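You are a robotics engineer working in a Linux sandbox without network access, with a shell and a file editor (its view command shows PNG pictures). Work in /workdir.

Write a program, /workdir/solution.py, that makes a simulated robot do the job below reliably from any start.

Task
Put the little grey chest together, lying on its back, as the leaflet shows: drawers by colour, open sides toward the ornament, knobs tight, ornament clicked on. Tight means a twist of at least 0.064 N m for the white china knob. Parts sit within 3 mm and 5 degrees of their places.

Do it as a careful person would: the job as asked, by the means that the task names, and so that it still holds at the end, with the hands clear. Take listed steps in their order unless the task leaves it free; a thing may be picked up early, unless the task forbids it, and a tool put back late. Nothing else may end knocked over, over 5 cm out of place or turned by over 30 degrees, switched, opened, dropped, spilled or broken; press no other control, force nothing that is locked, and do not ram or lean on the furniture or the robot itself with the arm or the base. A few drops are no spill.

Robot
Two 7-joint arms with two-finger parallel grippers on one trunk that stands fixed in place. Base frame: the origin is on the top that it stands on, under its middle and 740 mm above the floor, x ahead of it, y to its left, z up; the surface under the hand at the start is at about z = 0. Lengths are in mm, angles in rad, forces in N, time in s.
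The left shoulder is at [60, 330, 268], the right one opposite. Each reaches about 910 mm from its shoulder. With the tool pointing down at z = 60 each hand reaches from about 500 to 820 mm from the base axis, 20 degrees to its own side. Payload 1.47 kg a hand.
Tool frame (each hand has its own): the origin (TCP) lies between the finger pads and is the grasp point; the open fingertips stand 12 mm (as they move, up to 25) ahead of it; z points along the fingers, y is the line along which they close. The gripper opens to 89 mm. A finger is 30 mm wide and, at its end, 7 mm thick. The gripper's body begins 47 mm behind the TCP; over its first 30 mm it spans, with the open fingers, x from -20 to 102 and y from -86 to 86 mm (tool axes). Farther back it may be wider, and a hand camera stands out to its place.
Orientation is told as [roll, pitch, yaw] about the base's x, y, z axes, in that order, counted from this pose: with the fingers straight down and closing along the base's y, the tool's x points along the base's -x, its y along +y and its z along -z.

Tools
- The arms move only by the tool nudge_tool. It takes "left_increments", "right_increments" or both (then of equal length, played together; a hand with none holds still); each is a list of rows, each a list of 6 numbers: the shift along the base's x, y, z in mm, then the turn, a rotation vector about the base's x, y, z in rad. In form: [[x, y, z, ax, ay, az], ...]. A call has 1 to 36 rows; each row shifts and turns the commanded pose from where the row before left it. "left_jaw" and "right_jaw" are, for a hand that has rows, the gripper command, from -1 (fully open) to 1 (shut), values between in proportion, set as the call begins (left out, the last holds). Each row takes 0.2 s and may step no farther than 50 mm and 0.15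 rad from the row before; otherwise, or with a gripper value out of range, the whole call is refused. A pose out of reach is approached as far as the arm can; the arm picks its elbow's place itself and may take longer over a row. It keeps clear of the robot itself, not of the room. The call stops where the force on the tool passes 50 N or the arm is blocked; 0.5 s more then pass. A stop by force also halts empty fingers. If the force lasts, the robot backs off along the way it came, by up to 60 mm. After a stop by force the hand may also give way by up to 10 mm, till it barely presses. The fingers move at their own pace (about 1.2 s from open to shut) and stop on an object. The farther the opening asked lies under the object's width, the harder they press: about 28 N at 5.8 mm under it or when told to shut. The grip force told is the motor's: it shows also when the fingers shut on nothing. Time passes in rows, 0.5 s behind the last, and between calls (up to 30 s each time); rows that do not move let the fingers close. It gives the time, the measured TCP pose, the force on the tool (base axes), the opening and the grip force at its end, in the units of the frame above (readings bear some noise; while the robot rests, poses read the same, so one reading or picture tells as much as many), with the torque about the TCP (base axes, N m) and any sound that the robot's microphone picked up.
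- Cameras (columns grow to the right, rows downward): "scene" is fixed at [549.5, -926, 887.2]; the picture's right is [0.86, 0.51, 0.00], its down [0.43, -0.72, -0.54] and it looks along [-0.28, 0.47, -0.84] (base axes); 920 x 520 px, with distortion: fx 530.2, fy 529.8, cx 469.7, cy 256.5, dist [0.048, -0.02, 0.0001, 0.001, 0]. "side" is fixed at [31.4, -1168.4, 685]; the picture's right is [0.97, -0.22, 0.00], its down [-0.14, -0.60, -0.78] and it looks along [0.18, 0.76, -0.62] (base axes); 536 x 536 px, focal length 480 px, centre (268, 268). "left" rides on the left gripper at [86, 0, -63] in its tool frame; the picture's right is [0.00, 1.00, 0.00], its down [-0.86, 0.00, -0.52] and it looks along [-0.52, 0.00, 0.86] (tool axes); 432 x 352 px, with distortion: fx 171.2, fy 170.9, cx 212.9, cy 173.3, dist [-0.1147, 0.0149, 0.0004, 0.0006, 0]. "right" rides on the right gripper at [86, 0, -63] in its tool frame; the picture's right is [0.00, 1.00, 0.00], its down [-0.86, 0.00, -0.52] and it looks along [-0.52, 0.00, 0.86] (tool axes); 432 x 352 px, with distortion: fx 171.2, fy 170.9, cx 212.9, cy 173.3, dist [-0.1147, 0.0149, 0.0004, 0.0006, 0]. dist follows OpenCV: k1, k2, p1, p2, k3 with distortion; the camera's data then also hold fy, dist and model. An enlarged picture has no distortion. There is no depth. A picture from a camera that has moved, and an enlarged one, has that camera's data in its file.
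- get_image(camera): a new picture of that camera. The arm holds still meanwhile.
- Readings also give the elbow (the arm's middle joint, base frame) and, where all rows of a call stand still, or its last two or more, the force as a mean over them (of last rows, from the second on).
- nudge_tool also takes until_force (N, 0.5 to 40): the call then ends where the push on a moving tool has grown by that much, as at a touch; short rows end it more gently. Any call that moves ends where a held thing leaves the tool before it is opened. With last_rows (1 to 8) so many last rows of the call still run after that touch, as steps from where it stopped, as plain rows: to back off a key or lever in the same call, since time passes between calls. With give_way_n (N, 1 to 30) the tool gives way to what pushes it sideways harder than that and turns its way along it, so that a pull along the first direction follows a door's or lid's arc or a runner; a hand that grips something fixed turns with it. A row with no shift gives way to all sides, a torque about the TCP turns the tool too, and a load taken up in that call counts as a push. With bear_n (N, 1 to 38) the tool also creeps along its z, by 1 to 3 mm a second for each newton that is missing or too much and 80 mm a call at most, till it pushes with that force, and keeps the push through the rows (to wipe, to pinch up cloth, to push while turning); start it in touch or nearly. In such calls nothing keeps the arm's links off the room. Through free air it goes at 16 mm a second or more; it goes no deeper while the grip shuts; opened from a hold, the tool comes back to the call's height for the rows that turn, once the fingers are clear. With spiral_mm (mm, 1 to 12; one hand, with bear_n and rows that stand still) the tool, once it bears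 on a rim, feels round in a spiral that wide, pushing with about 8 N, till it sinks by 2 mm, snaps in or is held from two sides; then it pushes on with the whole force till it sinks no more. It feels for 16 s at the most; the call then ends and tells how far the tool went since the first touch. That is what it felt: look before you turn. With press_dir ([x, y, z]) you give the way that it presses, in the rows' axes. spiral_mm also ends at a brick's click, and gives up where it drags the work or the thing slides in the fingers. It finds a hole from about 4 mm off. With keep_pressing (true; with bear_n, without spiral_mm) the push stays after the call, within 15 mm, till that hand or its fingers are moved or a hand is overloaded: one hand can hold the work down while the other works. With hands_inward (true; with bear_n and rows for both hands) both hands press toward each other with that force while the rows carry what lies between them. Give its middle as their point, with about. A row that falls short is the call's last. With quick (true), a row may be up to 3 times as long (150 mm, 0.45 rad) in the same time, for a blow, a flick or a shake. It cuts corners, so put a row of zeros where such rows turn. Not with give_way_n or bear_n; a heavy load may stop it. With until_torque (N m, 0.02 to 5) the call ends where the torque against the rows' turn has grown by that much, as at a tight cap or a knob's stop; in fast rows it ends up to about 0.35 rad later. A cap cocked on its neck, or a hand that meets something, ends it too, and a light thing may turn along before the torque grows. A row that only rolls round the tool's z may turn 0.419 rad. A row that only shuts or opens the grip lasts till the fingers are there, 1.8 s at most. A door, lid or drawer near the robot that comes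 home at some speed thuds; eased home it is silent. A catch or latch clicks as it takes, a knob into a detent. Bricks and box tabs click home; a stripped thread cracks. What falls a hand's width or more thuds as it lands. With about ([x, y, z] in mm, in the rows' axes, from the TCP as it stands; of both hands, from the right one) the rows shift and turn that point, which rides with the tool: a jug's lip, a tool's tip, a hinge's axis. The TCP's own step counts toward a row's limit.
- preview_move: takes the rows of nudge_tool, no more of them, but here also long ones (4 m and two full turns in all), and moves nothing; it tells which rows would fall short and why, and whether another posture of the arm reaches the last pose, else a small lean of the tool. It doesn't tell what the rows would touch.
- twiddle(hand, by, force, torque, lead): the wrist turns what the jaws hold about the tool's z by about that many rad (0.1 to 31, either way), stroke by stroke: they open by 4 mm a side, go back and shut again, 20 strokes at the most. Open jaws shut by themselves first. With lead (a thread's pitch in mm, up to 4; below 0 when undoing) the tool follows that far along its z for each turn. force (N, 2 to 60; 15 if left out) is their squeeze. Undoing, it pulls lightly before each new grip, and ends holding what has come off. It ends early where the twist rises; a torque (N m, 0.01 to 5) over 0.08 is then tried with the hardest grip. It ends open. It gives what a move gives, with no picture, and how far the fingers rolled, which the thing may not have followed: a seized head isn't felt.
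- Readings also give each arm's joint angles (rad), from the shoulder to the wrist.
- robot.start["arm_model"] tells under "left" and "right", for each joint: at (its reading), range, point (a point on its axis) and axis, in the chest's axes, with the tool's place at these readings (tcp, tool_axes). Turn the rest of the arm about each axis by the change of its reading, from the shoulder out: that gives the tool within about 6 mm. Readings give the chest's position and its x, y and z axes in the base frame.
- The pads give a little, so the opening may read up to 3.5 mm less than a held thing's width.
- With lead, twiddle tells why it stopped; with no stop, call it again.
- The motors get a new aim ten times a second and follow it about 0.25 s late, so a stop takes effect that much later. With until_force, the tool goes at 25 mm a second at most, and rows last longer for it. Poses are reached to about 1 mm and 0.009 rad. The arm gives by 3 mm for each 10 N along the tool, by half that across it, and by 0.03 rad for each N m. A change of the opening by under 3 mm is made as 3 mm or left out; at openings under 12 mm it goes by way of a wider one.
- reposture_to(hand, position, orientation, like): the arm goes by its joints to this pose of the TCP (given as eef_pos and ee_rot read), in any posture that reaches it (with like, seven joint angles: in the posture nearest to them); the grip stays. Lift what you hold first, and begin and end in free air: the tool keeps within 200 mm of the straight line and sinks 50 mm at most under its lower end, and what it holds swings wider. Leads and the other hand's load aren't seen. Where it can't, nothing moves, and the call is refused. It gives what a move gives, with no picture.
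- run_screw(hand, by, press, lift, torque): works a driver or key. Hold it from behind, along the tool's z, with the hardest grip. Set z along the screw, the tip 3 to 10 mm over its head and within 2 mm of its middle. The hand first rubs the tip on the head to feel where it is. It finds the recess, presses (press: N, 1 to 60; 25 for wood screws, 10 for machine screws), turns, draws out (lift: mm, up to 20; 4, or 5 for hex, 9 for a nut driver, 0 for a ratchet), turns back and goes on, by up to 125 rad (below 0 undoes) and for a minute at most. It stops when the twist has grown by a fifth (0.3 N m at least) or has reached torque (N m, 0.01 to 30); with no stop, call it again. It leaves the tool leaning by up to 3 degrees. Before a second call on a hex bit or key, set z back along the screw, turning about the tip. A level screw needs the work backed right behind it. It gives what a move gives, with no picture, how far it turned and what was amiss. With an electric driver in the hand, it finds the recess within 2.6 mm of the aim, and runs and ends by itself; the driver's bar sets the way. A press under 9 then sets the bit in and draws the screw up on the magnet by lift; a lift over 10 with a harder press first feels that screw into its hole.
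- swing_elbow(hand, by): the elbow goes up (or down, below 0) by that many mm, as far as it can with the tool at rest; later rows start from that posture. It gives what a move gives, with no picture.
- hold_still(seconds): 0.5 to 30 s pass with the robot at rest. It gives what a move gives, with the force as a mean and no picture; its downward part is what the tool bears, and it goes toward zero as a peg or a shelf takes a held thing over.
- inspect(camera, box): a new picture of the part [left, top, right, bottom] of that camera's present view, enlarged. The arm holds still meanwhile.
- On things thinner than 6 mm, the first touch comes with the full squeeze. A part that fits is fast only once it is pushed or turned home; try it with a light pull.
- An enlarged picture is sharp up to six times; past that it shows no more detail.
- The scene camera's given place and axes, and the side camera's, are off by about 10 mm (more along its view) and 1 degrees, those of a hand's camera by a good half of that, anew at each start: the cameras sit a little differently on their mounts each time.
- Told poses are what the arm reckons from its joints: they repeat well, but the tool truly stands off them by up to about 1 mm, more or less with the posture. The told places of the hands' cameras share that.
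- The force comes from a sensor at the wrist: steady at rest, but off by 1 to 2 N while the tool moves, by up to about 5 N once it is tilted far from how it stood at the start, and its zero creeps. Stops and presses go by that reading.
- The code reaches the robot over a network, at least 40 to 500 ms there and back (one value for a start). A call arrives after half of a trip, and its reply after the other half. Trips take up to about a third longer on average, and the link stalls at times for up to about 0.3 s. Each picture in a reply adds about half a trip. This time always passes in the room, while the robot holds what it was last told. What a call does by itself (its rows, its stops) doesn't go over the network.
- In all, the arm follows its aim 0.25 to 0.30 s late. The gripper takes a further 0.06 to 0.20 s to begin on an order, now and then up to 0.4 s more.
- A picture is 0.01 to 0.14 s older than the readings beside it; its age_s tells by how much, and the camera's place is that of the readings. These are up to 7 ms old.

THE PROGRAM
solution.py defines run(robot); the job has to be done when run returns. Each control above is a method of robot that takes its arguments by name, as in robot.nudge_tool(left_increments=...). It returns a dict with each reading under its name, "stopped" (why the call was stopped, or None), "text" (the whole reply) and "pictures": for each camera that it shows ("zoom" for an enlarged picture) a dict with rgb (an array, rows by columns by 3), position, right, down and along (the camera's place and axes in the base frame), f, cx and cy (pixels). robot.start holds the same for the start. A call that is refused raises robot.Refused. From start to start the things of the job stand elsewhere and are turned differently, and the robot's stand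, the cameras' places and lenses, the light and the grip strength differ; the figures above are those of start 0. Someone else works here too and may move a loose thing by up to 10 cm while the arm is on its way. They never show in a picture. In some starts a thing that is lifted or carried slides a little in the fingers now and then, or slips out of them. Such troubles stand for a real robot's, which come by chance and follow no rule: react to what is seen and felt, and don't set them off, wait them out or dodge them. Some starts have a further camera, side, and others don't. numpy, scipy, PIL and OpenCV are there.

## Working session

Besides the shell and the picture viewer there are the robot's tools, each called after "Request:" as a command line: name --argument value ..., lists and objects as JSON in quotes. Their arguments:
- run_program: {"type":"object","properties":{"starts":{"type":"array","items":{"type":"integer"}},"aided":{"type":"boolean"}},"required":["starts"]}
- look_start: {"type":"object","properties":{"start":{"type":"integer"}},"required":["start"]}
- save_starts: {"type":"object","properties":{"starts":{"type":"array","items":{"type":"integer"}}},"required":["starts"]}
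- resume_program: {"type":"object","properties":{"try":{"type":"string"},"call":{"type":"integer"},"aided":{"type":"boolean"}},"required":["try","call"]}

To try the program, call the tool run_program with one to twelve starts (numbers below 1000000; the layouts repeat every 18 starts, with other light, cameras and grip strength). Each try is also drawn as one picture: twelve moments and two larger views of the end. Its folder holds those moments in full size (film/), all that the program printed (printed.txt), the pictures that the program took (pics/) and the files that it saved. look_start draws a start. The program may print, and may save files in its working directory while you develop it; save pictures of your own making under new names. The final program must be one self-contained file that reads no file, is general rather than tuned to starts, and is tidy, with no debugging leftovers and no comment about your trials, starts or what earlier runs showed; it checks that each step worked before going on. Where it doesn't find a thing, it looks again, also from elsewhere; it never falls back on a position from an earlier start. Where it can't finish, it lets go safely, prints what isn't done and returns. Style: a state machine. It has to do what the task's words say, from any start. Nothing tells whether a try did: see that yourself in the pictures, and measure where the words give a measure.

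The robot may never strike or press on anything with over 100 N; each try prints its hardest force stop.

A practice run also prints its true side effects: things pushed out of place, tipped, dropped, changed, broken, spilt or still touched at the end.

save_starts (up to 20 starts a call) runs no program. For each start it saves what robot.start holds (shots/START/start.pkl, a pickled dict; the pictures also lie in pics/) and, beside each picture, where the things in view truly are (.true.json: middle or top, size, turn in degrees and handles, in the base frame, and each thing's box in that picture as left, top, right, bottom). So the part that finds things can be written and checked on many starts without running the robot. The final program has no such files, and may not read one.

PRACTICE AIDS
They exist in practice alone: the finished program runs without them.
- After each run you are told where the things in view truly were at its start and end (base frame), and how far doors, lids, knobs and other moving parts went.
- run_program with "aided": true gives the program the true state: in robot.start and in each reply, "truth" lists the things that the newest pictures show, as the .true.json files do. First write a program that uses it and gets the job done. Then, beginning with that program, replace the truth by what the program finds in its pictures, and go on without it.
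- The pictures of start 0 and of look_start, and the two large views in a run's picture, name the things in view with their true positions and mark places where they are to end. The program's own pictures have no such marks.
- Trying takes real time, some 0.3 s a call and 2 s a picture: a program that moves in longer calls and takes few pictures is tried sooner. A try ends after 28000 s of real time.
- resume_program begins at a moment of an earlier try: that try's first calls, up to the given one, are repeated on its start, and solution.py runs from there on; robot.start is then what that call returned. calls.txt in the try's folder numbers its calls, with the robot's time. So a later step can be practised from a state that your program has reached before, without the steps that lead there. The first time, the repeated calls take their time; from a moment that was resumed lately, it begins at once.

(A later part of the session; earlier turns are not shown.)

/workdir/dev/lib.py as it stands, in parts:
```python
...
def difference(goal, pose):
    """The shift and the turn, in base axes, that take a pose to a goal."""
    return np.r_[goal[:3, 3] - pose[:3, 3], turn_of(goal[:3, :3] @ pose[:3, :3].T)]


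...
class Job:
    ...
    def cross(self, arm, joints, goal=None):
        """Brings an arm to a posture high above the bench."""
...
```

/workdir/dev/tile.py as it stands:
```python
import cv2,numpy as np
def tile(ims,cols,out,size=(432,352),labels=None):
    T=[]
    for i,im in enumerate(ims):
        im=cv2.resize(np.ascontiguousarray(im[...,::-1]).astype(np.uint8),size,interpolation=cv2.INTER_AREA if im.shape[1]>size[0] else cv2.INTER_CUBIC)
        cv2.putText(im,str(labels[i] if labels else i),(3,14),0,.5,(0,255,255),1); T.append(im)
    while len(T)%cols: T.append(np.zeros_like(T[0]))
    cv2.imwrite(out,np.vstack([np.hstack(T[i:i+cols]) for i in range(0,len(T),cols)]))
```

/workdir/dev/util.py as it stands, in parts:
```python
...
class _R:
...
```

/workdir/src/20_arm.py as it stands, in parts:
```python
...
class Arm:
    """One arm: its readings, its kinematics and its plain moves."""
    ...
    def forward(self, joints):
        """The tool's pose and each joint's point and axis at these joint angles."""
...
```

Request:
run_program --starts '[42,46,53,38]' --aided true

```text
start 42: the program ran to its end; ended at 78 s after 41 calls; force stops 0; side effects: none; picture: runs/016_start42/film.png
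truly, at the start (base frame, mm): little grey chest middle [321.0, -406.0, 39.0], turned 175.0 degrees; long divider middle [467.0, -663.0, 41.0], turned -85.0 degrees; short divider middle [388.0, -671.0, 41.0], turned -85.0 degrees; short divider middle [428.0, -667.0, 41.0], turned -85.0 degrees; small pink drawer middle [432.0, -235.0, 40.0], turned -92.0 degrees; small yellow drawer middle [222.0, -241.0, 40.0], turned 31.0 degrees; small green drawer middle [310.0, -83.0, 40.0], turned 109.0 degrees; small teal drawer middle [478.0, -108.0, 40.0], turned 10.0 degrees; small blue drawer middle [107.0, -173.0, 40.0], turned -65.0 degrees; small purple drawer middle [327.0, -186.0, 40.0], turned -89.0 degrees; white china knob middle [121.0, -463.0, 13.0], turned -85.0 degrees; white china knob middle [168.0, -641.0, 13.0], turned 35.0 degrees; white china knob middle [210.0, -568.0, 13.0], turned 166.0 degrees; white china knob middle [397.0, -566.0, 13.0], turned 109.0 degrees; white china knob middle [275.0, -570.0, 13.0], turned 78.0 degrees; white china knob middle [349.0, -758.0, 13.0], turned -36.0 degrees
truly, at the end (base frame, mm): little grey chest middle [321.0, -406.0, 39.0], turned 175.0 degrees; long divider middle [467.0, -663.0, 41.0], turned -85.0 degrees; short divider middle [388.0, -671.0, 41.0], turned -85.0 degrees; short divider middle [428.0, -667.0, 41.0], turned -85.0 degrees; small pink drawer middle [432.0, -235.0, 40.0], turned -92.0 degrees; small yellow drawer middle [222.0, -241.0, 40.0], turned 31.0 degrees; small green drawer middle [310.0, -83.0, 40.0], turned 109.0 degrees; small teal drawer middle [478.0, -108.0, 40.0], turned 10.0 degrees; small blue drawer middle [107.0, -173.0, 40.0], turned -65.0 degrees; small purple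 drawer middle [327.0, -186.0, 40.0], turned -89.0 degrees; white china knob middle [121.0, -463.0, 13.0], turned -85.0 degrees; white china knob middle [168.0, -641.0, 13.0], turned 35.0 degrees; white china knob middle [210.0, -568.0, 13.0], turned 166.0 degrees; white china knob middle [397.0, -566.0, 13.0], turned 109.0 degrees; white china knob middle [275.0, -570.0, 13.0], turned 78.0 degrees; white china knob middle [349.0, -758.0, 13.0], turned -36.0 degrees
[0] SURVEY 
   chest [np.float64(0.59), np.float64(0.53), np.float64(0.29)] [np.float64(0.88), np.float64(0.72)]
   mount right 9 0.85 0.77 [ 4.85 -1.76 -1.93] [ 0.1  8.6 -3.4] [ 3.1914e+02 -4.0105e+02 -1.0000e-02]
   refused it found no way there; nothing moved
   refused it found no way there; nothing moved
   refused it found no way there; nothing moved
survey: the left arm finds no way across
[74] RECOVER 
[74] FINISH 
Not done: long divider, right short divider, left short divider, green drawer, yellow drawer, pink drawer, purple drawer, blue drawer, teal drawer, green drawer's knob, yellow drawer's knob, pink drawer's knob, purple drawer's knob, blue drawer's knob, teal drawer's knob, ornament
real time 87 calls 41

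start 46: the program ran to its end; ended at 455 s after 245 calls; force stops 0; side effects: wc drawer yellow is still touched; picture: runs/016_start46/film.png
truly, at the start (base frame, mm): little grey chest middle [317.0, 32.0, 39.0], turned -89.0 degrees; long divider middle [423.0, -205.0, 41.0], turned -96.0 degrees; short divider middle [344.0, -197.0, 41.0], turned -96.0 degrees; short divider middle [384.0, -201.0, 41.0], turned -96.0 degrees; small pink drawer middle [428.0, 203.0, 40.0], turned -84.0 degrees; small yellow drawer middle [121.0, 143.0, 40.0], turned -125.0 degrees; small green drawer middle [382.0, 346.0, 40.0], turned -40.0 degrees; small teal drawer middle [533.0, 303.0, 40.0], turned -11.0 degrees; small blue drawer middle [293.0, 302.0, 40.0], turned 157.0 degrees; small purple drawer middle [325.0, 217.0, 40.0], turned -157.0 degrees; white china knob middle [90.0, -46.0, 13.0], turned -140.0 degrees; white china knob middle [34.0, -112.0, 13.0], turned -1.0 degrees; white china knob middle [226.0, -281.0, 13.0], turned -146.0 degrees; white china knob middle [181.0, -59.0, 13.0], turned 103.0 degrees; white china knob middle [182.0, -130.0, 13.0], turned 87.0 degrees; white china knob middle [373.0, -312.0, 13.0], turned -17.0 degrees
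truly, at the end (base frame, mm): little grey chest middle [317.0, 32.0, 39.0], turned -89.0 degrees; long divider middle [310.0, 32.0, 38.0], turned -89.0 degrees; short divider middle [310.0, 64.0, 38.0], turned 1.0 degrees; short divider middle [311.0, 0.0, 38.0], turned 1.0 degrees; small pink drawer middle [428.0, 203.0, 40.0], turned -84.0 degrees; small yellow drawer middle [135.0, 92.0, 301.0], turned -125.0 degrees; small green drawer middle [340.0, -31.0, 45.0], turned -89.0 degrees; small teal drawer middle [533.0, 303.0, 40.0], turned -11.0 degrees; small blue drawer middle [293.0, 302.0, 40.0], turned 157.0 degrees; small purple drawer middle [325.0, 217.0, 40.0], turned -157.0 degrees; white china knob middle [90.0, -46.0, 13.0], turned -140.0 degrees; white china knob middle [34.0, -112.0, 13.0], turned -1.0 degrees; white china knob middle [226.0, -281.0, 13.0], turned -146.0 degrees; white china knob middle [181.0, -59.0, 13.0], turned 103.0 degrees; white china knob middle [182.0, -130.0, 13.0], turned 87.0 degrees; white china knob middle [373.0, -312.0, 13.0], turned -17.0 degrees
er
   chest 0.95 271 [ 0.047 -0.932  0.436 -0.    -0.    -0.002]
   held 0.96 225 [ 9.450e-01 -2.120e-01 -1.346e+00  3.000e-03 -7.000e-03  1.000e-03]
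   chest 0.94 827 [ 0.019  0.764  0.806 -0.003 -0.002  0.001]
[309] INSERT left short divider
   aimed [ 1.48e-01  1.14e+00 -2.05e+00 -1.00e-03  0.00e+00 -6.00e-03] [-0.2  0.3 -0.3]
   first 64.26 [ 1.48e-01 -7.60e-01  6.75e+00  7.00e-03 -2.00e-03  3.00e-03] [0.1 0.4 0. ] [ 0.   -0.01  0.  ] None
   down 23.46 [-2.520e-01 -1.160e+00  4.755e+01  7.000e-03 -4.000e-03  3.000e-03] [-0.2  0.3 -0.3] None
[335] CHECK left short divider
   check 0.92 0.98 199 [-1.910e-01 -0.000e+00  2.902e+00 -1.100e-02 -1.000e-03 -4.000e-03]
[337] NEXT left short divider
[337] PICK green drawer
   errand left [-0.05 -0.52  0.    2.49  0.    1.17  0.83] 28 28 False
   seen 0.88 86 [-0.157 -0.508  0.169  0.     0.    -0.011]
   grip 56.9 0.88 [-0.06 -0.    0.14] [ 0.3 -0.3  0.4]
[376] AIM green drawer
   chest 0.91 185 [-1.255  2.518 -0.03  -0.     0.    -0.004]
   held 0.88 447 [ 0.421  0.387 -0.948 -0.005  0.002  0.002]
   chest 0.94 420 [ 3.110e-01 -6.200e-01  1.101e+00  0.000e+00  1.000e-03  3.000e-03]
[386] INSERT green drawer
   aimed [-0.213  0.133 -2.099  0.003 -0.    -0.003] [0.5 0.1 0. ]
   first 64.6 [-1.300e-02  1.330e-01  6.401e+00  2.000e-03 -0.000e+00  6.000e-03] [ 0.1  0.  -0.4] [ 0.    0.01 -0.01] None
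   down 20.9 [ 1.8700e-01 -2.6700e-01  5.0101e+01  2.0000e-03 -0.0000e+00  6.0000e-03] [ 0.4  0.1 -0.3] None
[411] CHECK green drawer
   check 0.83 0.98 244 [-0.217  1.096  0.417  0.007  0.002  0.004]
[413] NEXT green drawer
[413] PICK yellow drawer
   errand left [ 2.54 -0.7  -0.78  2.42  2.65 -1.29 -1.7 ] 15 28 False
   seen 0.93 86 [ 1.17e+00  1.73e-01  2.00e-02  1.00e-03  0.00e+00 -5.00e-03]
   grip 56.9 0.96 [ 0.18  0.44 -0.26] [ 0.3 -0.1  0.4]
[450] AIM yellow drawer
   refused it found no way there; nothing moved
   refused it found no way there; nothing moved
   refused it found no way there; nothing moved
aim: the left arm finds no way across
[452] RECOVER yellow drawer
[452] FINISH yellow drawer
   refused it found no way there; nothing moved
   refused it found no way there; nothing moved
   refused it found no way there; nothing moved
finish: the left arm finds no way across
Not done: yellow drawer, pink drawer, purple drawer, blue drawer, teal drawer, green drawer's knob, yellow drawer's knob, pink drawer's knob, purple drawer's knob, blue drawer's knob, teal drawer's knob, ornament
real time 635 calls 245

start 53: the program ran to its end; ended at 220 s after 88 calls; force stops 0; side effects: wc shelf is still touched; picture: runs/016_start53/film.png
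truly, at the start (base frame, mm): little grey chest middle [388.0, 43.0, 39.0], turned 172.0 degrees; long divider middle [454.0, -228.0, 41.0], turned -87.0 degrees; short divider middle [374.0, -233.0, 41.0], turned -87.0 degrees; short divider middle [414.0, -231.0, 41.0], turned -87.0 degrees; small pink drawer middle [459.0, 203.0, 40.0], turned 152.0 degrees; small yellow drawer middle [168.0, 137.0, 40.0], turned -115.0 degrees; small green drawer middle [294.0, 345.0, 40.0], turned -179.0 degrees; small teal drawer middle [492.0, 365.0, 40.0], turned 68.0 degrees; small blue drawer middle [204.0, 284.0, 40.0], turned 165.0 degrees; small purple drawer middle [362.0, 246.0, 40.0], turned -29.0 degrees; white china knob middle [280.0, -99.0, 13.0], turned 58.0 degrees; white china knob middle [162.0, -38.0, 13.0], turned 96.0 degrees; white china knob middle [99.0, -166.0, 13.0], turned -87.0 degrees; white china knob middle [221.0, -8.0, 13.0], turned 74.0 degrees; white china knob middle [193.0, -179.0, 13.0], turned -123.0 degrees; white china knob middle [295.0, -226.0, 13.0], turned 82.0 degrees
truly, at the end (base frame, mm): little grey chest middle [385.0, 44.0, 39.0], turned 173.0 degrees; long divider middle [403.0, 49.0, 179.0], turned -3.0 degrees; short divider middle [374.0, -233.0, 41.0], turned -87.0 degrees; short divider middle [414.0, -231.0, 41.0], turned -87.0 degrees; small pink drawer middle [459.0, 203.0, 40.0], turned 152.0 degrees; small yellow drawer middle [168.0, 137.0, 40.0], turned -115.0 degrees; small green drawer middle [294.0, 345.0, 40.0], turned -179.0 degrees; small teal drawer middle [492.0, 365.0, 40.0], turned 68.0 degrees; small blue drawer middle [204.0, 284.0, 40.0], turned 165.0 degrees; small purple drawer middle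 [362.0, 246.0, 40.0], turned -29.0 degrees; white china knob middle [280.0, -99.0, 13.0], turned 58.0 degrees; white china knob middle [162.0, -38.0, 13.0], turned 96.0 degrees; white china knob middle [99.0, -166.0, 13.0], turned -87.0 degrees; white china knob middle [221.0, -8.0, 13.0], turned 74.0 degrees; white china knob middle [193.0, -179.0, 13.0], turned -123.0 degrees; white china knob middle [295.0, -226.0, 13.0], turned 82.0 degrees
2 -0.    2.24  0.    1.12 -1.38] 20 28 False
   seen 1.0 97 [ 0.397 -0.347  0.006  0.    -0.001 -0.004]
   grip 6.0 1.0 [-0.03 -0.16  0.24] [-0.1  0.2  0.1]
[152] AIM long divider
   chest 0.87 147 [-0.006  0.613  0.133  0.     0.     0.003]
   held 0.91 349 [-1.893e+00 -1.120e+00  2.791e+00  4.000e-03 -4.400e-02  2.000e-03]
   chest 0.94 578 [ 0.517 -0.308  0.699  0.    -0.002 -0.002]
   held 0.92 360 [ 0.301  0.098 -0.126  0.001 -0.002  0.002]
   chest 0.91 573 [-0.367  0.176  0.743  0.    -0.002 -0.001]
[170] INSERT long divider
   aimed [ 3.080e-01 -9.000e-02 -1.903e+00  2.000e-03  1.000e-03  4.000e-03] [ 0.   0.1 -0.5]
   first 68.32 [-2.920e-01  2.100e-01  2.697e+00 -3.000e-03 -6.000e-03 -2.000e-03] [0.8 0.5 0.8] [-0.01  0.19  0.02] stopped in row 17 (right hand): the force on the tool changed by as much as was asked; the commanded pose now lies on the row's line, as far along as the tool got
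   spiral 60.85 [ 2.9080e+00 -2.3900e+00  1.0197e+01 -7.0000e-03 -1.8000e-02 -2.0000e-02] clock: 195.0
left_eef_pos: [21.1, 627.9, 330.2]
left_ee_rot: [0.0, 0.002, -1.447]
left_force: [0.3, -0.4, 0.0]
left_mean force: [0.11, -0.05, -0.08]
left_ft_torque: [0.06, 0.02, -0.01]
left_width: 88.8
left_gripper_force: 0.0
left_joint angles: [-1.714, -0.613, 0.009, 2.295, 0.005, 1.457, -0.01]
lef
   spiral 42.6 [-2.2920e+00 -2.6900e+00  2.9797e+01 -2.9000e-02 -1.6300e-01 -2.5000e-02] clock: 199.7
left_eef_pos: [21.2, 627.9, 330.2]
left_ee_rot: [0.0, 0.002, -1.447]
left_force: [-0.1, -0.1, -0.2]
left_mean force: [0.15, -0.05, -0.03]
left_ft_torque: [0.01, -0.04, -0.01]
left_width: 88.8
left_gripper_force: 0.0
left_joint angles: [-1.714, -0.613, 0.009, 2.295, 0.005, 1.457, -0.01]

   spiral 37.18 [-2.692 -3.39  35.497 -0.037 -0.18  -0.077] clock: 217.2
left_eef_pos: [21.2, 627.8, 330.2]
left_ee_rot: [0.0, 0.002, -1.447]
left_force: [-0.1, 0.1, -0.2]
left_mean force: [0.11, 0.02, -0.08]
left_ft_torque: [-0.03, -0.03, -0.01]
left_width: 88.8
left_gripper_force: 0.1
left_joint angles: [-1.712, -0.613, 0.009, 2.295, 0.005, 1.457, -0.01]
l
insert: the long divider does not go in
[217] RECOVER long divider
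[217] FINISH long divider
finish: the right hand fell short: out of reach
Not done: long divider, right short divider, left short divider, green drawer, yellow drawer, pink drawer, purple drawer, blue drawer, teal drawer, green drawer's knob, yellow drawer's knob, pink drawer's knob, purple drawer's knob, blue drawer's knob, teal drawer's knob, ornament
real time 328 calls 88

start 38: the program ran to its end; ended at 92 s after 44 calls; force stops 0; side effects: none; picture: runs/016_start38/film.png
truly, at the start (base frame, mm): little grey chest middle [288.0, 216.0, 39.0], turned 0.0 degrees; long divider middle [465.0, -21.0, 41.0], turned -101.0 degrees; short divider middle [387.0, -6.0, 41.0], turned -101.0 degrees; short divider middle [426.0, -14.0, 41.0], turned -101.0 degrees; small pink drawer middle [457.0, 410.0, 40.0], turned 30.0 degrees; small yellow drawer middle [139.0, 470.0, 40.0], turned -20.0 degrees; small green drawer middle [349.0, 522.0, 40.0], turned 33.0 degrees; small teal drawer middle [514.0, 507.0, 40.0], turned -15.0 degrees; small blue drawer middle [249.0, 533.0, 40.0], turned -107.0 degrees; small purple drawer middle [350.0, 369.0, 40.0], turned -30.0 degrees; white china knob middle [188.0, 2.0, 13.0], turned -124.0 degrees; white china knob middle [135.0, -19.0, 13.0], turned -145.0 degrees; white china knob middle [298.0, -102.0, 13.0], turned -24.0 degrees; white china knob middle [207.0, 66.0, 13.0], turned -165.0 degrees; white china knob middle [310.0, -26.0, 13.0], turned -98.0 degrees; white china knob middle [269.0, 33.0, 13.0], turned 170.0 degrees
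truly, at the end (base frame, mm): little grey chest middle [288.0, 216.0, 39.0], turned 0.0 degrees; long divider middle [465.0, -21.0, 41.0], turned -101.0 degrees; short divider middle [387.0, -6.0, 41.0], turned -101.0 degrees; short divider middle [426.0, -14.0, 41.0], turned -101.0 degrees; small pink drawer middle [457.0, 410.0, 40.0], turned 30.0 degrees; small yellow drawer middle [139.0, 470.0, 40.0], turned -20.0 degrees; small green drawer middle [349.0, 522.0, 40.0], turned 33.0 degrees; small teal drawer middle [514.0, 507.0, 40.0], turned -15.0 degrees; small blue drawer middle [249.0, 533.0, 40.0], turned -107.0 degrees; small purple drawer middle [350.0, 369.0, 40.0], turned -30.0 degrees; white china knob middle [188.0, 2.0, 13.0], turned -124.0 degrees; white china knob middle [135.0, -19.0, 13.0], turned -145.0 degrees; white china knob middle [298.0, -102.0, 13.0], turned -24.0 degrees; white china knob middle [207.0, 66.0, 13.0], turned -165.0 degrees; white china knob middle [310.0, -26.0, 13.0], turned -98.0 degrees; white china knob middle [269.0, 33.0, 13.0], turned 170.0 degrees
[0] SURVEY 
   chest [np.float64(0.61), np.float64(0.5), np.float64(0.3)] [np.float64(0.76), np.float64(0.64)]
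   mount left 9 0.8 0.62 [ 2.15 -4.81 -6.84] [-2.1 -1.8  4.7] [ 2.8798e+02  2.0983e+02 -4.0000e-02]
   refused it found no way there; nothing moved
   refused it found no way there; nothing moved
   refused it found no way there; nothing moved
survey: the right arm finds no way across
[88] RECOVER 
[88] FINISH 
Not done: long divider, right short divider, left short divider, green drawer, yellow drawer, pink drawer, purple drawer, blue drawer, teal drawer, green drawer's knob, yellow drawer's knob, pink drawer's knob, purple drawer's knob, blue drawer's knob, teal drawer's knob, ornament
real time 106 calls 44
```

```bash
cd /workdir/dev; cat > calls.py <<'E'
import sys,json,numpy as np
np.set_printoptions(suppress=True,linewidth=200,precision=3)
run,a,b=sys.argv[1],int(sys.argv[2]),int(sys.argv[3])
for l in open(f'/workdir/runs/{run}/log.jsonl'):
    d=json.loads(l); r=d['reply']; k=d['kw']
    if not a<=d['n']<=b: continue
    h=k.get('hand') or ('left' if 'left_increments' in k else 'right')
    s=f"{d['n']} {d['name'][:7]} {h[0]} "
    if d['name']=='reposture_to': s+=f"to {np.round(k['position'])} like {np.round(k['like'],2)} "
    elif h+'_increments' in k: R=np.array(k[h+'_increments']); s+=f"{len(R)}r {R.sum(0)[:3].round(2)}{(R.sum(0)[3:]*1e3).round().astype(int)} "+' '.join(f'{x}={round(v,2) if isinstance(v,float) else v}' for x,v in k.items() if 'incr' not in x)+' '
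    else: s+=str(k)+' '
    if 'refused' in r: s+='REFUSED '+r['refused']
    if h+'_eef_pos' in r and d['name']!='preview_move':
        s+=f"-> t{r['clock']} {r[h+'_eef_pos']} {r[h+'_ee_rot']} F{r[h+'_force']} T{r[h+'_ft_torque']} w{r[h+'_width']}"
        if len(sys.argv)>4: s+=f" q{np.round(r[h+'_joint angles'],2)}"
        extra=[x for x in r['text'].split('\n') if not x.startswith(('left_','right_','clock','chest','truth'))]
        s+=' '+' | '.join(extra)[:260]
    elif d['name']=='preview_move': s+=r['text'][:200]
    print(s)
E
python calls.py 016_start42 34 41 q; python calls.py 016_start38 36 44 q; python calls.py 016_start46 226 245 q | cut -c1-330
```

```text
34 repostu r to [  21. -628.  330.] like [-1.7  -0.61  0.    2.29  0.    1.46 -0.  ] -> t64.6 [21.0, -627.7, 330.1] [-0.004, 0.002, 1.436] F[-0.5, -0.4, 0.3] T[0.06, -0.08, 0.0] w88.8 q[-1.72 -0.61  0.01  2.3   0.01  1.46 -0.01] 
35 repostu l to [562. 200. 498.] like [-0.39 -0.17  0.8   1.63 -0.52  1.26  0.17] -> t67.8 [562.8, 201.3, 498.4] [-0.627, 0.401, 2.686] F[-0.1, 0.0, -0.1] T[0.01, -0.07, 0.0] w88.8 q[-0.38 -0.16  0.79  1.63 -0.53  1.27  0.17] 
36 repostu l to [ 281. -293.  226.] like [ 1.23  0.73  0.    1.01  0.    1.41 -0.  ] REFUSED it found no way there; nothing moved
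37 repostu l to [380. 248. 340.] like [ 0.32 -0.82  0.26  2.58 -0.53  1.1   0.38] -> t70.6 [379.8, 247.9, 339.8] [-0.63, 0.401, 2.686] F[-0.1, 0.0, 0.2] T[0.0, -0.03, 0.0] w88.8 q[ 0.31 -0.82  0.27  2.58 -0.52  1.1   0.38] 
38 repostu l to [ 281. -293.  226.] like [ 1.23  0.73  0.    1.01  0.    1.41 -0.  ] REFUSED it found no way there; nothing moved
39 repostu l to [ 362. -178.  467.] like [ 0.87  0.06  0.31  1.5  -0.43  1.14 -0.1 ] -> t73.5 [362.0, -176.9, 467.2] [-0.483, 0.362, 1.691] F[-0.1, 0.0, -0.1] T[0.0, -0.05, 0.0] w88.8 q[ 0.8   0.06  0.38  1.49 -0.44  1.15 -0.09] 
40 repostu l to [ 281. -293.  226.] like [ 1.23  0.73  0.    1.01  0.    1.41 -0.  ] REFUSED it found no way there; nothing moved
41 repostu l to [ 21. 628. 330.] like [-1.7  -0.61  0.    2.29  0.    1.46 -0.  ] -> t77.7 [20.9, 627.9, 329.9] [0.002, -0.002, -1.438] F[0.0, 0.1, 0.0] T[-0.01, -0.01, 0.0] w88.8 q[-1.72 -0.61  0.01  2.29  0.01  1.46 -0.01] 
36 repostu r to [188. -26. 340.] like [ 1.17 -0.5  -0.    2.19  0.    1.45  0.  ] -> t80.4 [188.3, -25.9, 339.5] [0.002, 0.0, -1.974] F[0.3, -0.1, 0.1] T[0.02, 0.03, 0.0] w88.9 q[ 1.12 -0.5   0.04  2.19  0.02  1.45 -0.01] 
37 repostu r to [298. 233. 206.] like [1.17 0.5  0.   1.43 0.   1.21 0.  ] -> t82.5 [297.6, 233.8, 205.5] [0.0, -0.001, -1.974] F[0.2, -0.1, 0.3] T[0.02, 0.03, 0.0] w88.9 q[ 1.15  0.51  0.03  1.42 -0.02  1.22  0.01] 
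38 get_ima r {'camera': 'right'} 
39 repostu r to [266. 221. 206.] like [ 1.21  0.42  0.    1.55  0.    1.17 -1.46] REFUSED it found no way there; nothing moved
40 repostu r to [188. -26. 340.] like [ 1.22 -0.5  -0.03  2.19 -0.02  1.45  0.02] -> t85.0 [188.3, -26.6, 339.4] [0.002, -0.001, -1.974] F[0.3, 0.0, -0.1] T[0.0, 0.04, -0.01] w88.9 q[ 1.17 -0.5   0.    2.19 -0.    1.45  0.  ] 
41 repostu r to [266. 221. 206.] like [ 1.21  0.42  0.    1.55  0.    1.17 -1.46] REFUSED it found no way there; nothing moved
42 repostu r to [175. -21. 340.] like [ 1.21 -0.5  -0.    2.19  0.    1.45 -1.46] -> t87.8 [175.3, -21.0, 340.2] [0.0, 0.0, -0.468] F[0.4, 0.0, 0.2] T[0.01, 0.05, 0.0] w88.9 q[ 1.21 -0.5   0.    2.19  0.    1.45 -1.46] 
43 repostu r to [266. 221. 206.] like [ 1.21  0.42  0.    1.55  0.    1.17 -1.46] REFUSED it found no way there; nothing moved
44 repostu r to [  21. -628.  330.] like [-1.7  -0.61 -0.    2.29  0.    1.46  0.  ] -> t92.2 [21.0, -627.3, 329.7] [-0.002, 0.003, 1.443] F[0.2, -0.2, 0.1] T[0.03, 0.02, 0.0] w88.9 q[-1.72 -0.61  0.01  2.3   0.01  1.46 -0.01] 
226 nudge_t l 2r [0.64 0.37 0.36][ 1 -3 -3]  -> t430.4 [119.2, 142.4, 112.6] [0.003, -0.002, 2.543] F[0.2, 0.1, 0.1] T[-0.02, 0.04, 0.0] w71.6 q[ 2.54 -0.52 -0.98  2.69  2.56 -0.85 -1.7 ] left joints allow a turn about the tool's z of: [2.094, -5.411]
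227 nudge_t l 2r [0.56 0.37 0.36][ 1 -3 -3]  -> t431.7 [119.8, 143.2, 113.7] [-0.005, 0.007, 2.534] F[0.0, -0.1, 0.2] T[0.02, 0.0, 0.0] w71.6 q[ 2.54 -0.52 -0.96  2.7   2.56 -0.86 -1.69] left joints allow a turn about the tool's z of: [2.094, -5.411]
228 nudge_t l 9r [  0.1   -0.33 -35.66][0 9 5] until_force=6 -> t434.6 [120.5, 143.3, 77.5] [0.0, -0.002, 2.543] F[0.1, -0.5, 0.3] T[0.06, 0.02, -0.01] w71.6 q[ 2.64 -0.41 -1.12  2.72  2.55 -0.7  -1.71] left joints allow a turn about the tool's z of: [2.094, -5.411]
229 nudge_t l 2r [-0.48 -0.35  0.44][-1 -1 -3]  -> t435.9 [119.6, 142.5, 78.4] [0.003, -0.002, 2.543] F[0.0, -0.2, 0.0] T[0.03, 0.01, -0.01] w71.6 q[ 2.63 -0.42 -1.12  2.72  2.55 -0.7  -1.71] left joints allow a turn about the tool's z of: [2.094, -5.411]
230 nudge_t l 2r [ 0.24  0.29 -0.28][ 1 -3 -3]  -> t437.2 [119.9, 142.7, 77.6] [-0.005, -0.002, 2.534] F[0.1, -0.1, -0.1] T[0.01, 0.02, -0.01] w71.6 q[ 2.65 -0.41 -1.13  2.72  2.55 -0.7  -1.72] left joints allow a turn about the tool's z of: [2.094, -5.411]
231 nudge_t l 2r [-0.    0.13  0.36][-4  1  4]  -> t438.5 [119.8, 143.0, 77.6] [0.004, 0.007, 2.543] F[0.3, -0.3, 0.1] T[0.03, 0.06, -0.01] w71.6 q[ 2.62 -0.41 -1.1   2.73  2.54 -0.69 -1.7 ] left joints allow a turn about the tool's z of: [2.094, -5.411]
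232 nudge_t l 2r [ 0.08 -0.11  0.36][ 6  3 -3]  -> t439.8 [119.8, 142.8, 78.7] [0.004, -0.002, 2.543] F[0.2, -0.2, 0.1] T[0.03, 0.05, -0.01] w71.6 q[ 2.63 -0.42 -1.11  2.72  2.55 -0.7  -1.71] left joints allow a turn about the tool's z of: [2.094, -5.411]
233 nudge_t l 2r [ 0.08  0.05 -0.52][ 2 -3 -3]  -> t441.1 [119.8, 142.6, 78.7] [-0.007, -0.002, 2.534] F[-0.1, -0.3, 0.0] T[0.04, 0.0, 0.0] w71.6 q[ 2.65 -0.41 -1.12  2.72  2.55 -0.7  -1.72] left joints allow a turn about the tool's z of: [2.094, -5.411]
234 nudge_t l 2r [ 0.08  0.21 -0.52][-6  2  4]  -> t442.4 [120.4, 143.8, 77.5] [0.004, -0.002, 2.543] F[0.2, -0.3, 0.1] T[0.04, 0.03, -0.02] w71.6 q[ 2.63 -0.42 -1.11  2.73  2.54 -0.7  -1.71] left joints allow a turn about the tool's z of: [2.094, -5.411]
235 nudge_t l 2r [-0.4  -0.75  0.44][ 2 -3 -3]  -> t443.8 [119.7, 142.7, 78.1] [-0.002, -0.002, 2.538] F[0.1, -0.1, -0.1] T[0.01, 0.03, 0.0] w71.6 q[ 2.64 -0.41 -1.12  2.72  2.55 -0.7  -1.71] left joints allow a turn about the tool's z of: [2.094, -5.411]
236 nudge_t l 1r [0. 0. 0.][0 0 0] left_jaw=1.0 -> t446.0 [119.8, 142.4, 78.3] [-0.002, -0.002, 2.538] F[0.3, -0.1, 0.4] T[0.01, 0.06, -0.01] w56.9 q[ 2.64 -0.41 -1.12  2.72  2.55 -0.7  -1.71] left joints allow a turn about the tool's z of: [2.094, -5.411]
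237 nudge_t l 7r [ 0.04 -0.24 84.74][0 0 0]  -> t448.4 [119.9, 142.5, 163.2] [-0.002, 0.0, 2.538] F[-0.1, -0.1, -0.3] T[0.0, -0.01, -0.02] w56.9 q[ 2.49 -0.63 -0.85  2.62  2.61 -1.04 -1.71] left joints allow a turn about the tool's z of: [1.92, -5.411]
238 nudge_t l 4r [  3.66 -12.75  76.8 ][0 0 0]  -> t450.1 [123.1, 129.7, 239.8] [-0.002, 0.0, 2.538] F[0.3, 0.0, -0.4] T[-0.01, 0.05, -0.01] w56.9 q[ 2.52 -0.67 -0.78  2.42  2.67 -1.28 -1.74] left joints allow a turn about the tool's z of: [1.92, -5.411]
239 repostu l to [338.  32. 240.] like [ 0.82 -0.21  0.    2.23  0.    1.12  0.83] REFUSED it found no way there; nothing moved
240 repostu l to [135.  92. 340.] like [ 2.75 -0.64 -0.87  2.03  2.67 -1.56 -1.76] -> t452.2 [135.2, 91.8, 340.2] [-0.002, -0.002, 2.538] F[-0.1, 0.0, -0.3] T[0.0, 0.0, -0.01] w56.9 q[ 2.71 -0.62 -0.87  2.03  2.68 -1.55 -1.78] 
241 repostu l to [338.  32. 240.] like [ 0.82 -0.21  0.    2.23  0.    1.12  0.83] REFUSED it found no way there; nothing moved
242 repostu l to [285.  89. 340.] like [ 0.82 -0.5   0.    2.19  0.    1.45  0.83] REFUSED it found no way there; nothing moved
243 repostu l to [521. 542. 532.] like [ 0.36 -0.59 -0.45  2.21  1.52 -0.23 -0.54] REFUSED it found no way there; nothing moved
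244 repostu l to [415. 687. 416.] like [ 0.03 -0.64 -0.64  2.43  1.27 -0.02 -1.11] REFUSED it found no way there; nothing moved
245 repostu l to [424. 481. 642.] like [ 0.49 -1.13 -0.6   2.34  1.21  0.3  -0.64] REFUSED it found no way there; nothing moved
```

```bash
cd /workdir/dev; python calls.py 016_start53 50 88 | cut -c1-420
```

```text
50 nudge_t r 5r [  0.86  -0.06 -49.76][ 4  0 -3] until_force=15 -> t141.4 [453.6, -228.6, 118.3] [0.0, -0.004, -1.51] F[0.1, 0.2, 0.1] T[-0.03, 0.02, 0.0] w23.5 right joints allow a turn about the tool's z of: [4.363, -1.571]
51 nudge_t r 9r [  0.06  -0.56 -35.06][ 4  0 -3] until_force=6 -> t144.1 [453.9, -229.5, 83.2] [0.007, 0.001, -1.518] F[0.0, 0.3, 0.0] T[-0.04, 0.01, -0.01] w23.5 right joints allow a turn about the tool's z of: [4.363, -1.571]
52 nudge_t r 2r [-0.2   0.27  0.03][-1  6  4]  -> t145.3 [454.3, -229.4, 83.5] [-0.005, 0.003, -1.508] F[0.1, 0.1, -0.1] T[-0.01, 0.01, 0.0] w24.0 right joints allow a turn about the tool's z of: [4.363, -1.571]
53 nudge_t r 2r [-0.52  0.19 -0.21][-2 -4 -4]  -> t146.6 [453.5, -229.3, 83.1] [0.0, -0.004, -1.516] F[-0.1, 0.2, 0.0] T[-0.02, -0.02, 0.0] w23.5 right joints allow a turn about the tool's z of: [4.363, -1.571]
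54 nudge_t r 1r [0. 0. 0.][0 0 0] right_jaw=1.0 -> t148.2 [453.5, -229.2, 83.0] [0.0, -0.004, -1.516] F[-0.1, 0.2, 0.1] T[-0.01, 0.01, 0.0] w6.0 right joints allow a turn about the tool's z of: [4.363, -1.571]
55 nudge_t r 7r [-0.02  0.34 85.24][0 0 0]  -> t150.5 [453.5, -229.6, 169.1] [0.0, -0.004, -1.516] F[0.1, 0.4, -0.5] T[-0.05, 0.01, -0.01] w6.0 right joints allow a turn about the tool's z of: [4.538, -1.745]
56 nudge_t r 3r [-0.42  0.78 70.9 ][0 0 0]  -> t151.9 [453.3, -228.2, 239.8] [0.0, -0.004, -1.516] F[-0.1, 0.3, -0.4] T[-0.04, -0.02, -0.01] w6.0 right joints allow a turn about the tool's z of: [4.538, -1.745]
57 repostu r to [389.  49. 240.] like [ 0.85  0.1   0.    1.89  0.    1.15 -2.15] -> t154.1 [388.7, 49.9, 240.0] [-0.004, -0.002, -0.134] F[0.2, 0.2, -0.3] T[-0.02, 0.03, -0.01] w6.0 
58 preview r 2r [  0.01  -0.63 -93.76][ 4  1 -4]  every row is in reach
59 nudge_t r 1r [ 0.01 -0.63 -8.76][ 4  1 -4]  -> t155.5 [389.0, 48.0, 231.1] [0.005, 0.002, -0.143] F[-0.2, 0.0, -0.2] T[0.01, -0.06, -0.02] w6.0 right joints allow a turn about the tool's z of: [5.236, -0.873]
60 get_ima r {'camera': 'right'} 
61 nudge_t r 7r [ -0.19   1.86 -79.1 ][-5 -1  8] until_force=10 -> t160.1 [388.3, 50.6, 151.7] [-0.002, -0.004, -0.133] F[0.1, 0.5, -0.3] T[-0.07, 0.01, 0.0] w6.0 right joints allow a turn about the tool's z of: [5.236, -0.873]
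62 nudge_t r 2r [ 0.41 -0.59  0.24][ 2  3 -2]  -> t161.4 [389.3, 49.9, 151.7] [0.003, 0.003, -0.133] F[0.0, 0.3, -0.2] T[-0.04, 0.0, 0.0] w6.0 right joints allow a turn about the tool's z of: [5.236, -0.873]
63 nudge_t r 2r [-0.39 -0.03  0.24][-3 -2 -2]  -> t162.6 [389.3, 50.2, 152.9] [0.003, 0.003, -0.133] F[0.1, 0.6, -0.2] T[-0.09, 0.02, -0.01] w6.0 right joints allow a turn about the tool's z of: [5.236, -0.873]
64 nudge_t r 2r [-0.39 -0.27 -0.72][-3 -2 -2]  -> t163.8 [387.7, 50.2, 151.5] [-0.002, -0.004, -0.142] F[0.3, 0.4, -0.5] T[-0.06, 0.04, -0.01] w6.0 right joints allow a turn about the tool's z of: [5.236, -0.873]
65 nudge_t r 2r [ 0.89 -0.27  0.4 ][2 3 5]  -> t165.1 [389.5, 49.6, 152.2] [-0.001, -0.004, -0.133] F[0.0, -0.1, -0.1] T[0.02, 0.0, -0.01] w6.0 right joints allow a turn about the tool's z of: [5.236, -0.873]
66 nudge_t r 2r [-0.55  0.21 -0.16][ 1  3 -2]  -> t166.3 [389.2, 50.1, 152.1] [-0.002, 0.009, -0.133] F[0.1, 0.0, -0.5] T[0.0, 0.02, -0.01] w6.0 right joints allow a turn about the tool's z of: [5.236, -0.873]
67 nudge_t r 2r [-0.31 -0.19 -0.08][ 1 -7 -2]  -> t167.6 [388.7, 50.2, 152.0] [-0.002, -0.003, -0.134] F[0.1, -0.1, -0.3] T[0.02, 0.02, -0.01] w6.0 right joints allow a turn about the tool's z of: [5.236, -0.873]
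68 get_ima r {'camera': 'right'} 
69 inspect r {'camera': 'right', 'box': [145, 30, 286, 146]} 
70 inspect r {'camera': 'right', 'box': [172, 195, 255, 262]} 
71 nudge_t r 1r [ 2.24 -0.05  3.5 ][12 46 -1] until_force=10 -> t170.2 [390.6, 49.7, 155.1] [0.005, 0.044, -0.136] F[0.0, 0.1, -0.4] T[-0.01, 0.0, -0.02] w6.0 right joints allow a turn about the tool's z of: [5.411, -0.873]
72 get_ima r {'camera': 'right'} 
73 inspect r {'camera': 'right', 'box': [147, 36, 281, 145]} 
74 inspect r {'camera': 'right', 'box': [170, 196, 254, 264]} 
75 nudge_t r 1r [ 0.41  0.41 -3.2 ][0 2 2]  -> t172.8 [391.4, 50.0, 152.5] [0.005, 0.044, -0.138] F[-0.1, 0.6, 0.2] T[-0.1, -0.02, -0.02] w6.0 right joints allow a turn about the tool's z of: [5.411, -0.873]
76 nudge_t r 2r [-0.31  0.09 -0.88][0 2 3]  -> t174.0 [390.8, 49.7, 150.9] [0.005, 0.043, -0.136] F[0.1, 0.3, -0.4] T[-0.04, 0.02, 0.0] w6.0 right joints allow a turn about the tool's z of: [5.411, -0.873]
77 nudge_t r 2r [0.17 0.33 0.4 ][0 2 2]  -> t175.2 [390.9, 49.7, 152.0] [0.01, 0.051, -0.127] F[-0.1, 0.3, -0.4] T[-0.04, -0.01, -0.01] w6.0 right joints allow a turn about the tool's z of: [5.411, -0.873]
78 nudge_t r 2r [ 0.09  0.33 -0.48][-5 -3 -5]  -> t176.4 [391.2, 50.6, 151.3] [-0.002, 0.049, -0.138] F[0.2, 0.0, 0.0] T[0.01, 0.03, -0.01] w6.0 right joints allow a turn about the tool's z of: [5.411, -0.873]
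79 nudge_t r 2r [-0.15 -0.39  0.08][ 5 -3  3]  -> t177.7 [391.0, 50.4, 151.2] [0.004, 0.043, -0.138] F[-0.1, -0.3, -0.8] T[-0.02, 0.0, -0.03] w6.0 right joints allow a turn about the tool's z of: [5.411, -0.873]
80 nudge_t r 2r [ 0.01 -0.23  0.16][1 2 3]  -> t178.9 [390.9, 50.3, 151.7] [0.007, 0.049, -0.133] F[-0.2, -0.1, -0.6] T[0.0, -0.04, -0.01] w6.0 right joints allow a turn about the tool's z of: [5.411, -0.873]
81 nudge_t r 2r [ 0.09 -0.15 -0.24][-2 -2 -1]  -> t180.2 [390.7, 50.2, 151.5] [0.003, 0.044, -0.129] F[-0.5, 0.1, -0.1] T[-0.01, 0.03, 0.0] w6.0 right joints allow a turn about the tool's z of: [5.411, -0.873]
82 nudge_t r 2r [ 0.25 -0.07 -0.08][ 2  1 -4]  -> t181.4 [390.8, 50.1, 151.3] [0.003, 0.045, -0.138] F[0.1, 0.4, -0.4] T[-0.05, 0.02, -0.01] w6.0 right joints allow a turn about the tool's z of: [5.411, -0.873]
83 nudge_t r 2r [0.17 0.01 0.08][2 1 3]  -> t182.7 [390.7, 50.2, 151.3] [0.003, 0.045, -0.138] F[0.0, 0.1, -0.5] T[-0.01, 0.0, 0.0] w6.0 right joints allow a turn about the tool's z of: [5.411, -0.873]
84 nudge_t r 20r [ 0.31 -0.09 -7.9 ][2 1 4] until_force=4 -> t187.0 [391.3, 49.9, 146.7] [0.007, 0.052, -0.132] F[0.8, 0.5, 0.8] T[-0.01, 0.19, 0.02] w6.0 right joints allow a turn about the tool's z of: [5.411, -0.873] | stopped in row 17 (right hand): the force on the tool changed by as much as was asked; the commanded pose now lies on the row's line, as far along as the tool got
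85 nudge_t r 2r [0. 0. 0.][0 0 0] bear_n=8 spiral_mm=3 -> t195.0 [388.1, 52.5, 139.2] [0.009, 0.065, -0.114] F[0.2, -0.1, -0.2] T[0.02, 0.03, -0.01] w6.0 right joints allow a turn about the tool's z of: [5.411, -0.873] | the right tool went since the first touch: [-3.4, 2.2, -6.9] | stopped in row 2 (right hand): it sank and bears again, or is held from two sides; the commanded pose is now the measured one
86 nudge_t r 2r [0. 0. 0.][0 0 0] bear_n=8 spiral_mm=3 -> t199.7 [393.3, 52.8, 119.6] [0.014, 0.211, -0.108] F[0.2, -0.5, 0.6] T[0.0, 0.14, 0.01] w6.0 right joints allow a turn about the tool's z of: [5.934, -0.698] | the right tool went since the first touch: [3.3, -0.2, -17.4] | stopped in row 2 (right hand): it sank and bears again, or is held from two sides; the commanded pose is now the measured one
87 nudge_t r 2r [0. 0. 0.][0 0 0] bear_n=8 spiral_mm=3 -> t217.2 [393.7, 53.5, 113.9] [0.025, 0.229, -0.054] F[-0.6, 0.4, 7.6] T[-0.07, -0.04, -0.25] w6.0 right joints allow a turn about the tool's z of: [5.934, -0.698] | the right tool went since the first touch: [0.3, 0.2, -5.3]
88 nudge_t r 9r [ 26.43  -4.37 114.24][0 0 0]  -> t219.8 [418.0, 47.8, 222.6] [0.019, 0.235, -0.065] F[0.0, 0.2, -0.7] T[-0.03, 0.02, 0.0] w6.0 right joints allow a turn about the tool's z of: [5.585, -0.698]
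```

```bash
cd /workdir/dev; cat > t11.py <<'E'
from util import *
from util import _R
np.set_printoptions(suppress=True,linewidth=200)
L=[json.loads(l) for l in open('../runs/016_start53/log.jsonl')]
a=Arm(_R(L[0]['reply']),'right'); prev=None
print(np.c_[a.low,a.high].T)
for d in L[57:85]:
    r=d['reply']
    if 'right_eef_pos' not in r or d['name']=='preview_move': continue
    a.reply=r; q=a.joints; P=a.pose; F,pts,ax=a.forward(q)
    if prev is not None:
        cmd=np.array(d['kw'].get('right_increments',[np.zeros(6)])).sum(0)
        J=np.hstack([np.cross(ax,F[:3,3]-pts),ax]).T
        print(d['n'],'dq',((q-prev[0])*1e3).round(0),'cmd dq',(np.linalg.pinv(J*np.array([1,1,1,300,300,300])[:,None])@(cmd*[1,1,1,300,300,300])*1e3).round(1),'dP',(difference(P,prev[1])*[1,1,1,1e3,1e3,1e3]).round(1),'fk',(difference(F,prev[2])*[1,1,1,1e3,1e3,1e3]).round(1))
    prev=q,P,F
E
python t11.py
```

```text
[[-3.05433 -2.02458 -3.05433 -0.05236 -3.05433 -1.65806 -3.05433]
 [ 3.05433  2.05949  3.05433  3.15905  3.05433  3.10669  3.05433]]
59 dq [ -6.   0.   0.  26.   7. -31.   2.] cmd dq [ -1.5   3.1  -1.   22.2   4.2 -27.6  -0.4] dP [ 0.3 -1.9 -8.9  9.5  2.7 -9. ] fk [  0.8  -1.5  -8.6   8.    1.6 -10.8]
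61 dq [  -5.   93.   12.  121.  -17. -208.    7.] cmd dq [   5.   117.6   -0.9   90.1  -15.8 -204.3    7.6] dP [ -0.7   2.6 -79.4  -7.8  -5.   10. ] fk [ -0.7   1.7 -80.3  -9.1  -1.8   9.6]
62 dq [ -5.  -2.   0.   1.  10.  -3. -13.] cmd dq [-2.3 -0.6 -0.4 -0.   4.6  1.  -3.8] dP [ 1.  -0.7  0.   5.9  6.3  0. ] fk [ 1.1 -0.2  0.8  8.1  3.4  1.9]
63 dq [ 0.  0.  0. -1.  0.  3.  0.] cmd dq [ 2.  -0.8 -0.2  0.1 -4.1  1.4  6. ] dP [0.  0.3 1.2 0.  0.  0. ] fk [-0.2 -0.3  0.2 -1.5  1.3  0. ]
64 dq [  5.   0.   0.   3. -10.  -3.  21.] cmd dq [ 1.8  0.1 -0.3  2.  -4.1 -1.3  5.8] dP [-1.6  0.  -1.4 -5.9 -6.2 -9. ] fk [-1.1  0.4 -1.  -5.1 -6.  -9.9]
65 dq [ -3.   0.   0.  -3.   0.   3. -10.] cmd dq [ -3.1   0.8   0.1  -2.5   4.4   1.9 -11.2] dP [ 1.8 -0.6  0.7  1.  -0.1  9. ] fk [ 1.4 -0.7  1.  -0.  -0.   7. ]
66 dq [ -4.   5.   2.  -9.  12.  11. -11.] cmd dq [-0.5  0.3  0.5 -0.1  3.8  0.9 -0.6] dP [-0.3  0.5 -0.1  0.7 13.   0. ] fk [-0.5  0.7  0.2  1.3 12.3  1.6]
67 dq [  5.  -5.   0.   9. -12. -11.  13.] cmd dq [ 2.5 -4.4 -0.4  7.3 -6.2 -8.2  7.7] dP [ -0.5   0.1  -0.1  -1.6 -11.9  -1. ] fk [ -0.7   0.3  -0.2  -1.1 -12.   -0.7]
71 dq [-22.  12.   3. -28.  50.  38. -47.] cmd dq [-20.4  14.5   1.1 -34.4  49.   42.6 -45.8] dP [ 1.9 -0.5  3.1 13.3 45.6 -2.1] fk [ 1.5 -1.   2.4 11.5 45.7 -1.8]
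75 dq [ 0.  5.  0.  0.  0. -7.  0.] cmd dq [-0.8  7.1  0.2  0.1  1.5 -5.7 -3.7] dP [ 0.8  0.3 -2.6  0.   0.  -2. ] fk [ 0.8  0.9 -2.   1.6 -1.2 -0.3]
76 dq [ 0.  2.  0.  3.  0. -3.  0.] cmd dq [-0.4  1.6  0.6  0.4  1.2 -0.7 -3.9] dP [-0.6 -0.3 -1.6 -0.1 -1.   2. ] fk [-0.4 -0.5 -2.  -1.5  1.4 -0.1]
77 dq [ -6.  -2.   2.   0.  11.   0. -18.] cmd dq [-0.8  1.6  0.3 -3.8  2.   3.8 -3.3] dP [0.1 0.  1.1 6.  7.3 8.8] fk [0.4 0.  1.1 8.3 5.2 7.3]
78 dq [  4.  11.  -2. -14. -11.  14.  18.] cmd dq [ 3.2  2.2 -0.9 -1.8 -6.5  0.4 11.6] dP [  0.3   0.9  -0.7 -12.1  -0.4 -10.4] fk [  0.9   0.1  -1.1 -14.5   1.3  -8.9]
79 dq [  2.  -7.   0.  11.  -2. -12.   1.] cmd dq [-1.1 -5.1  0.4  7.9  1.7 -8.4 -5. ] dP [-0.2 -0.2 -0.1  5.1 -6.8 -0.3] fk [-0.8  0.   0.   4.4 -7.   1.9]
80 dq [ -4.   0.   2.  -2.   7.   1. -10.] cmd dq [-1.5 -0.   0.4 -0.6  2.7  1.8 -6. ] dP [-0.1 -0.1  0.5  3.8  5.5  4.9] fk [0.3 0.5 0.8 5.2 3.7 3.8]
81 dq [ 2.  0.  0.  2. -7. -1.  2.] cmd dq [ 1.2  0.2 -0.4  0.4 -3.5 -0.5  3.5] dP [-0.2 -0.1 -0.2 -4.6 -4.4  4.2] fk [-0.3 -0.5 -0.8 -4.5 -3.5  4.2]
82 dq [0. 0. 0. 0. 2. 0. 8.] cmd dq [-1.   0.2 -0.4  0.1  2.8 -0.6  0.9] dP [ 0.1 -0.1 -0.2  0.1  1.  -9. ] fk [-0.2  0.2  0.   0.7  1.3 -9.2]
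83 dq [0. 0. 0. 0. 0. 0. 0.] cmd dq [-1.1 -0.1  0.3  0.   1.7 -0.4 -5. ] dP [-0.1  0.1  0.   0.   0.   0. ] fk [0. 0. 0. 0. 0. 0.]
84 dq [ -5.   7.   2.   3.   9.  -9. -14.] cmd dq [ -1.3  11.2   0.3   9.8   1.9 -21.5  -7.1] dP [ 0.6 -0.3 -4.6  4.9  6.4  5.8] fk [ 0.3  0.1 -4.   5.1  6.3  5.1]
```

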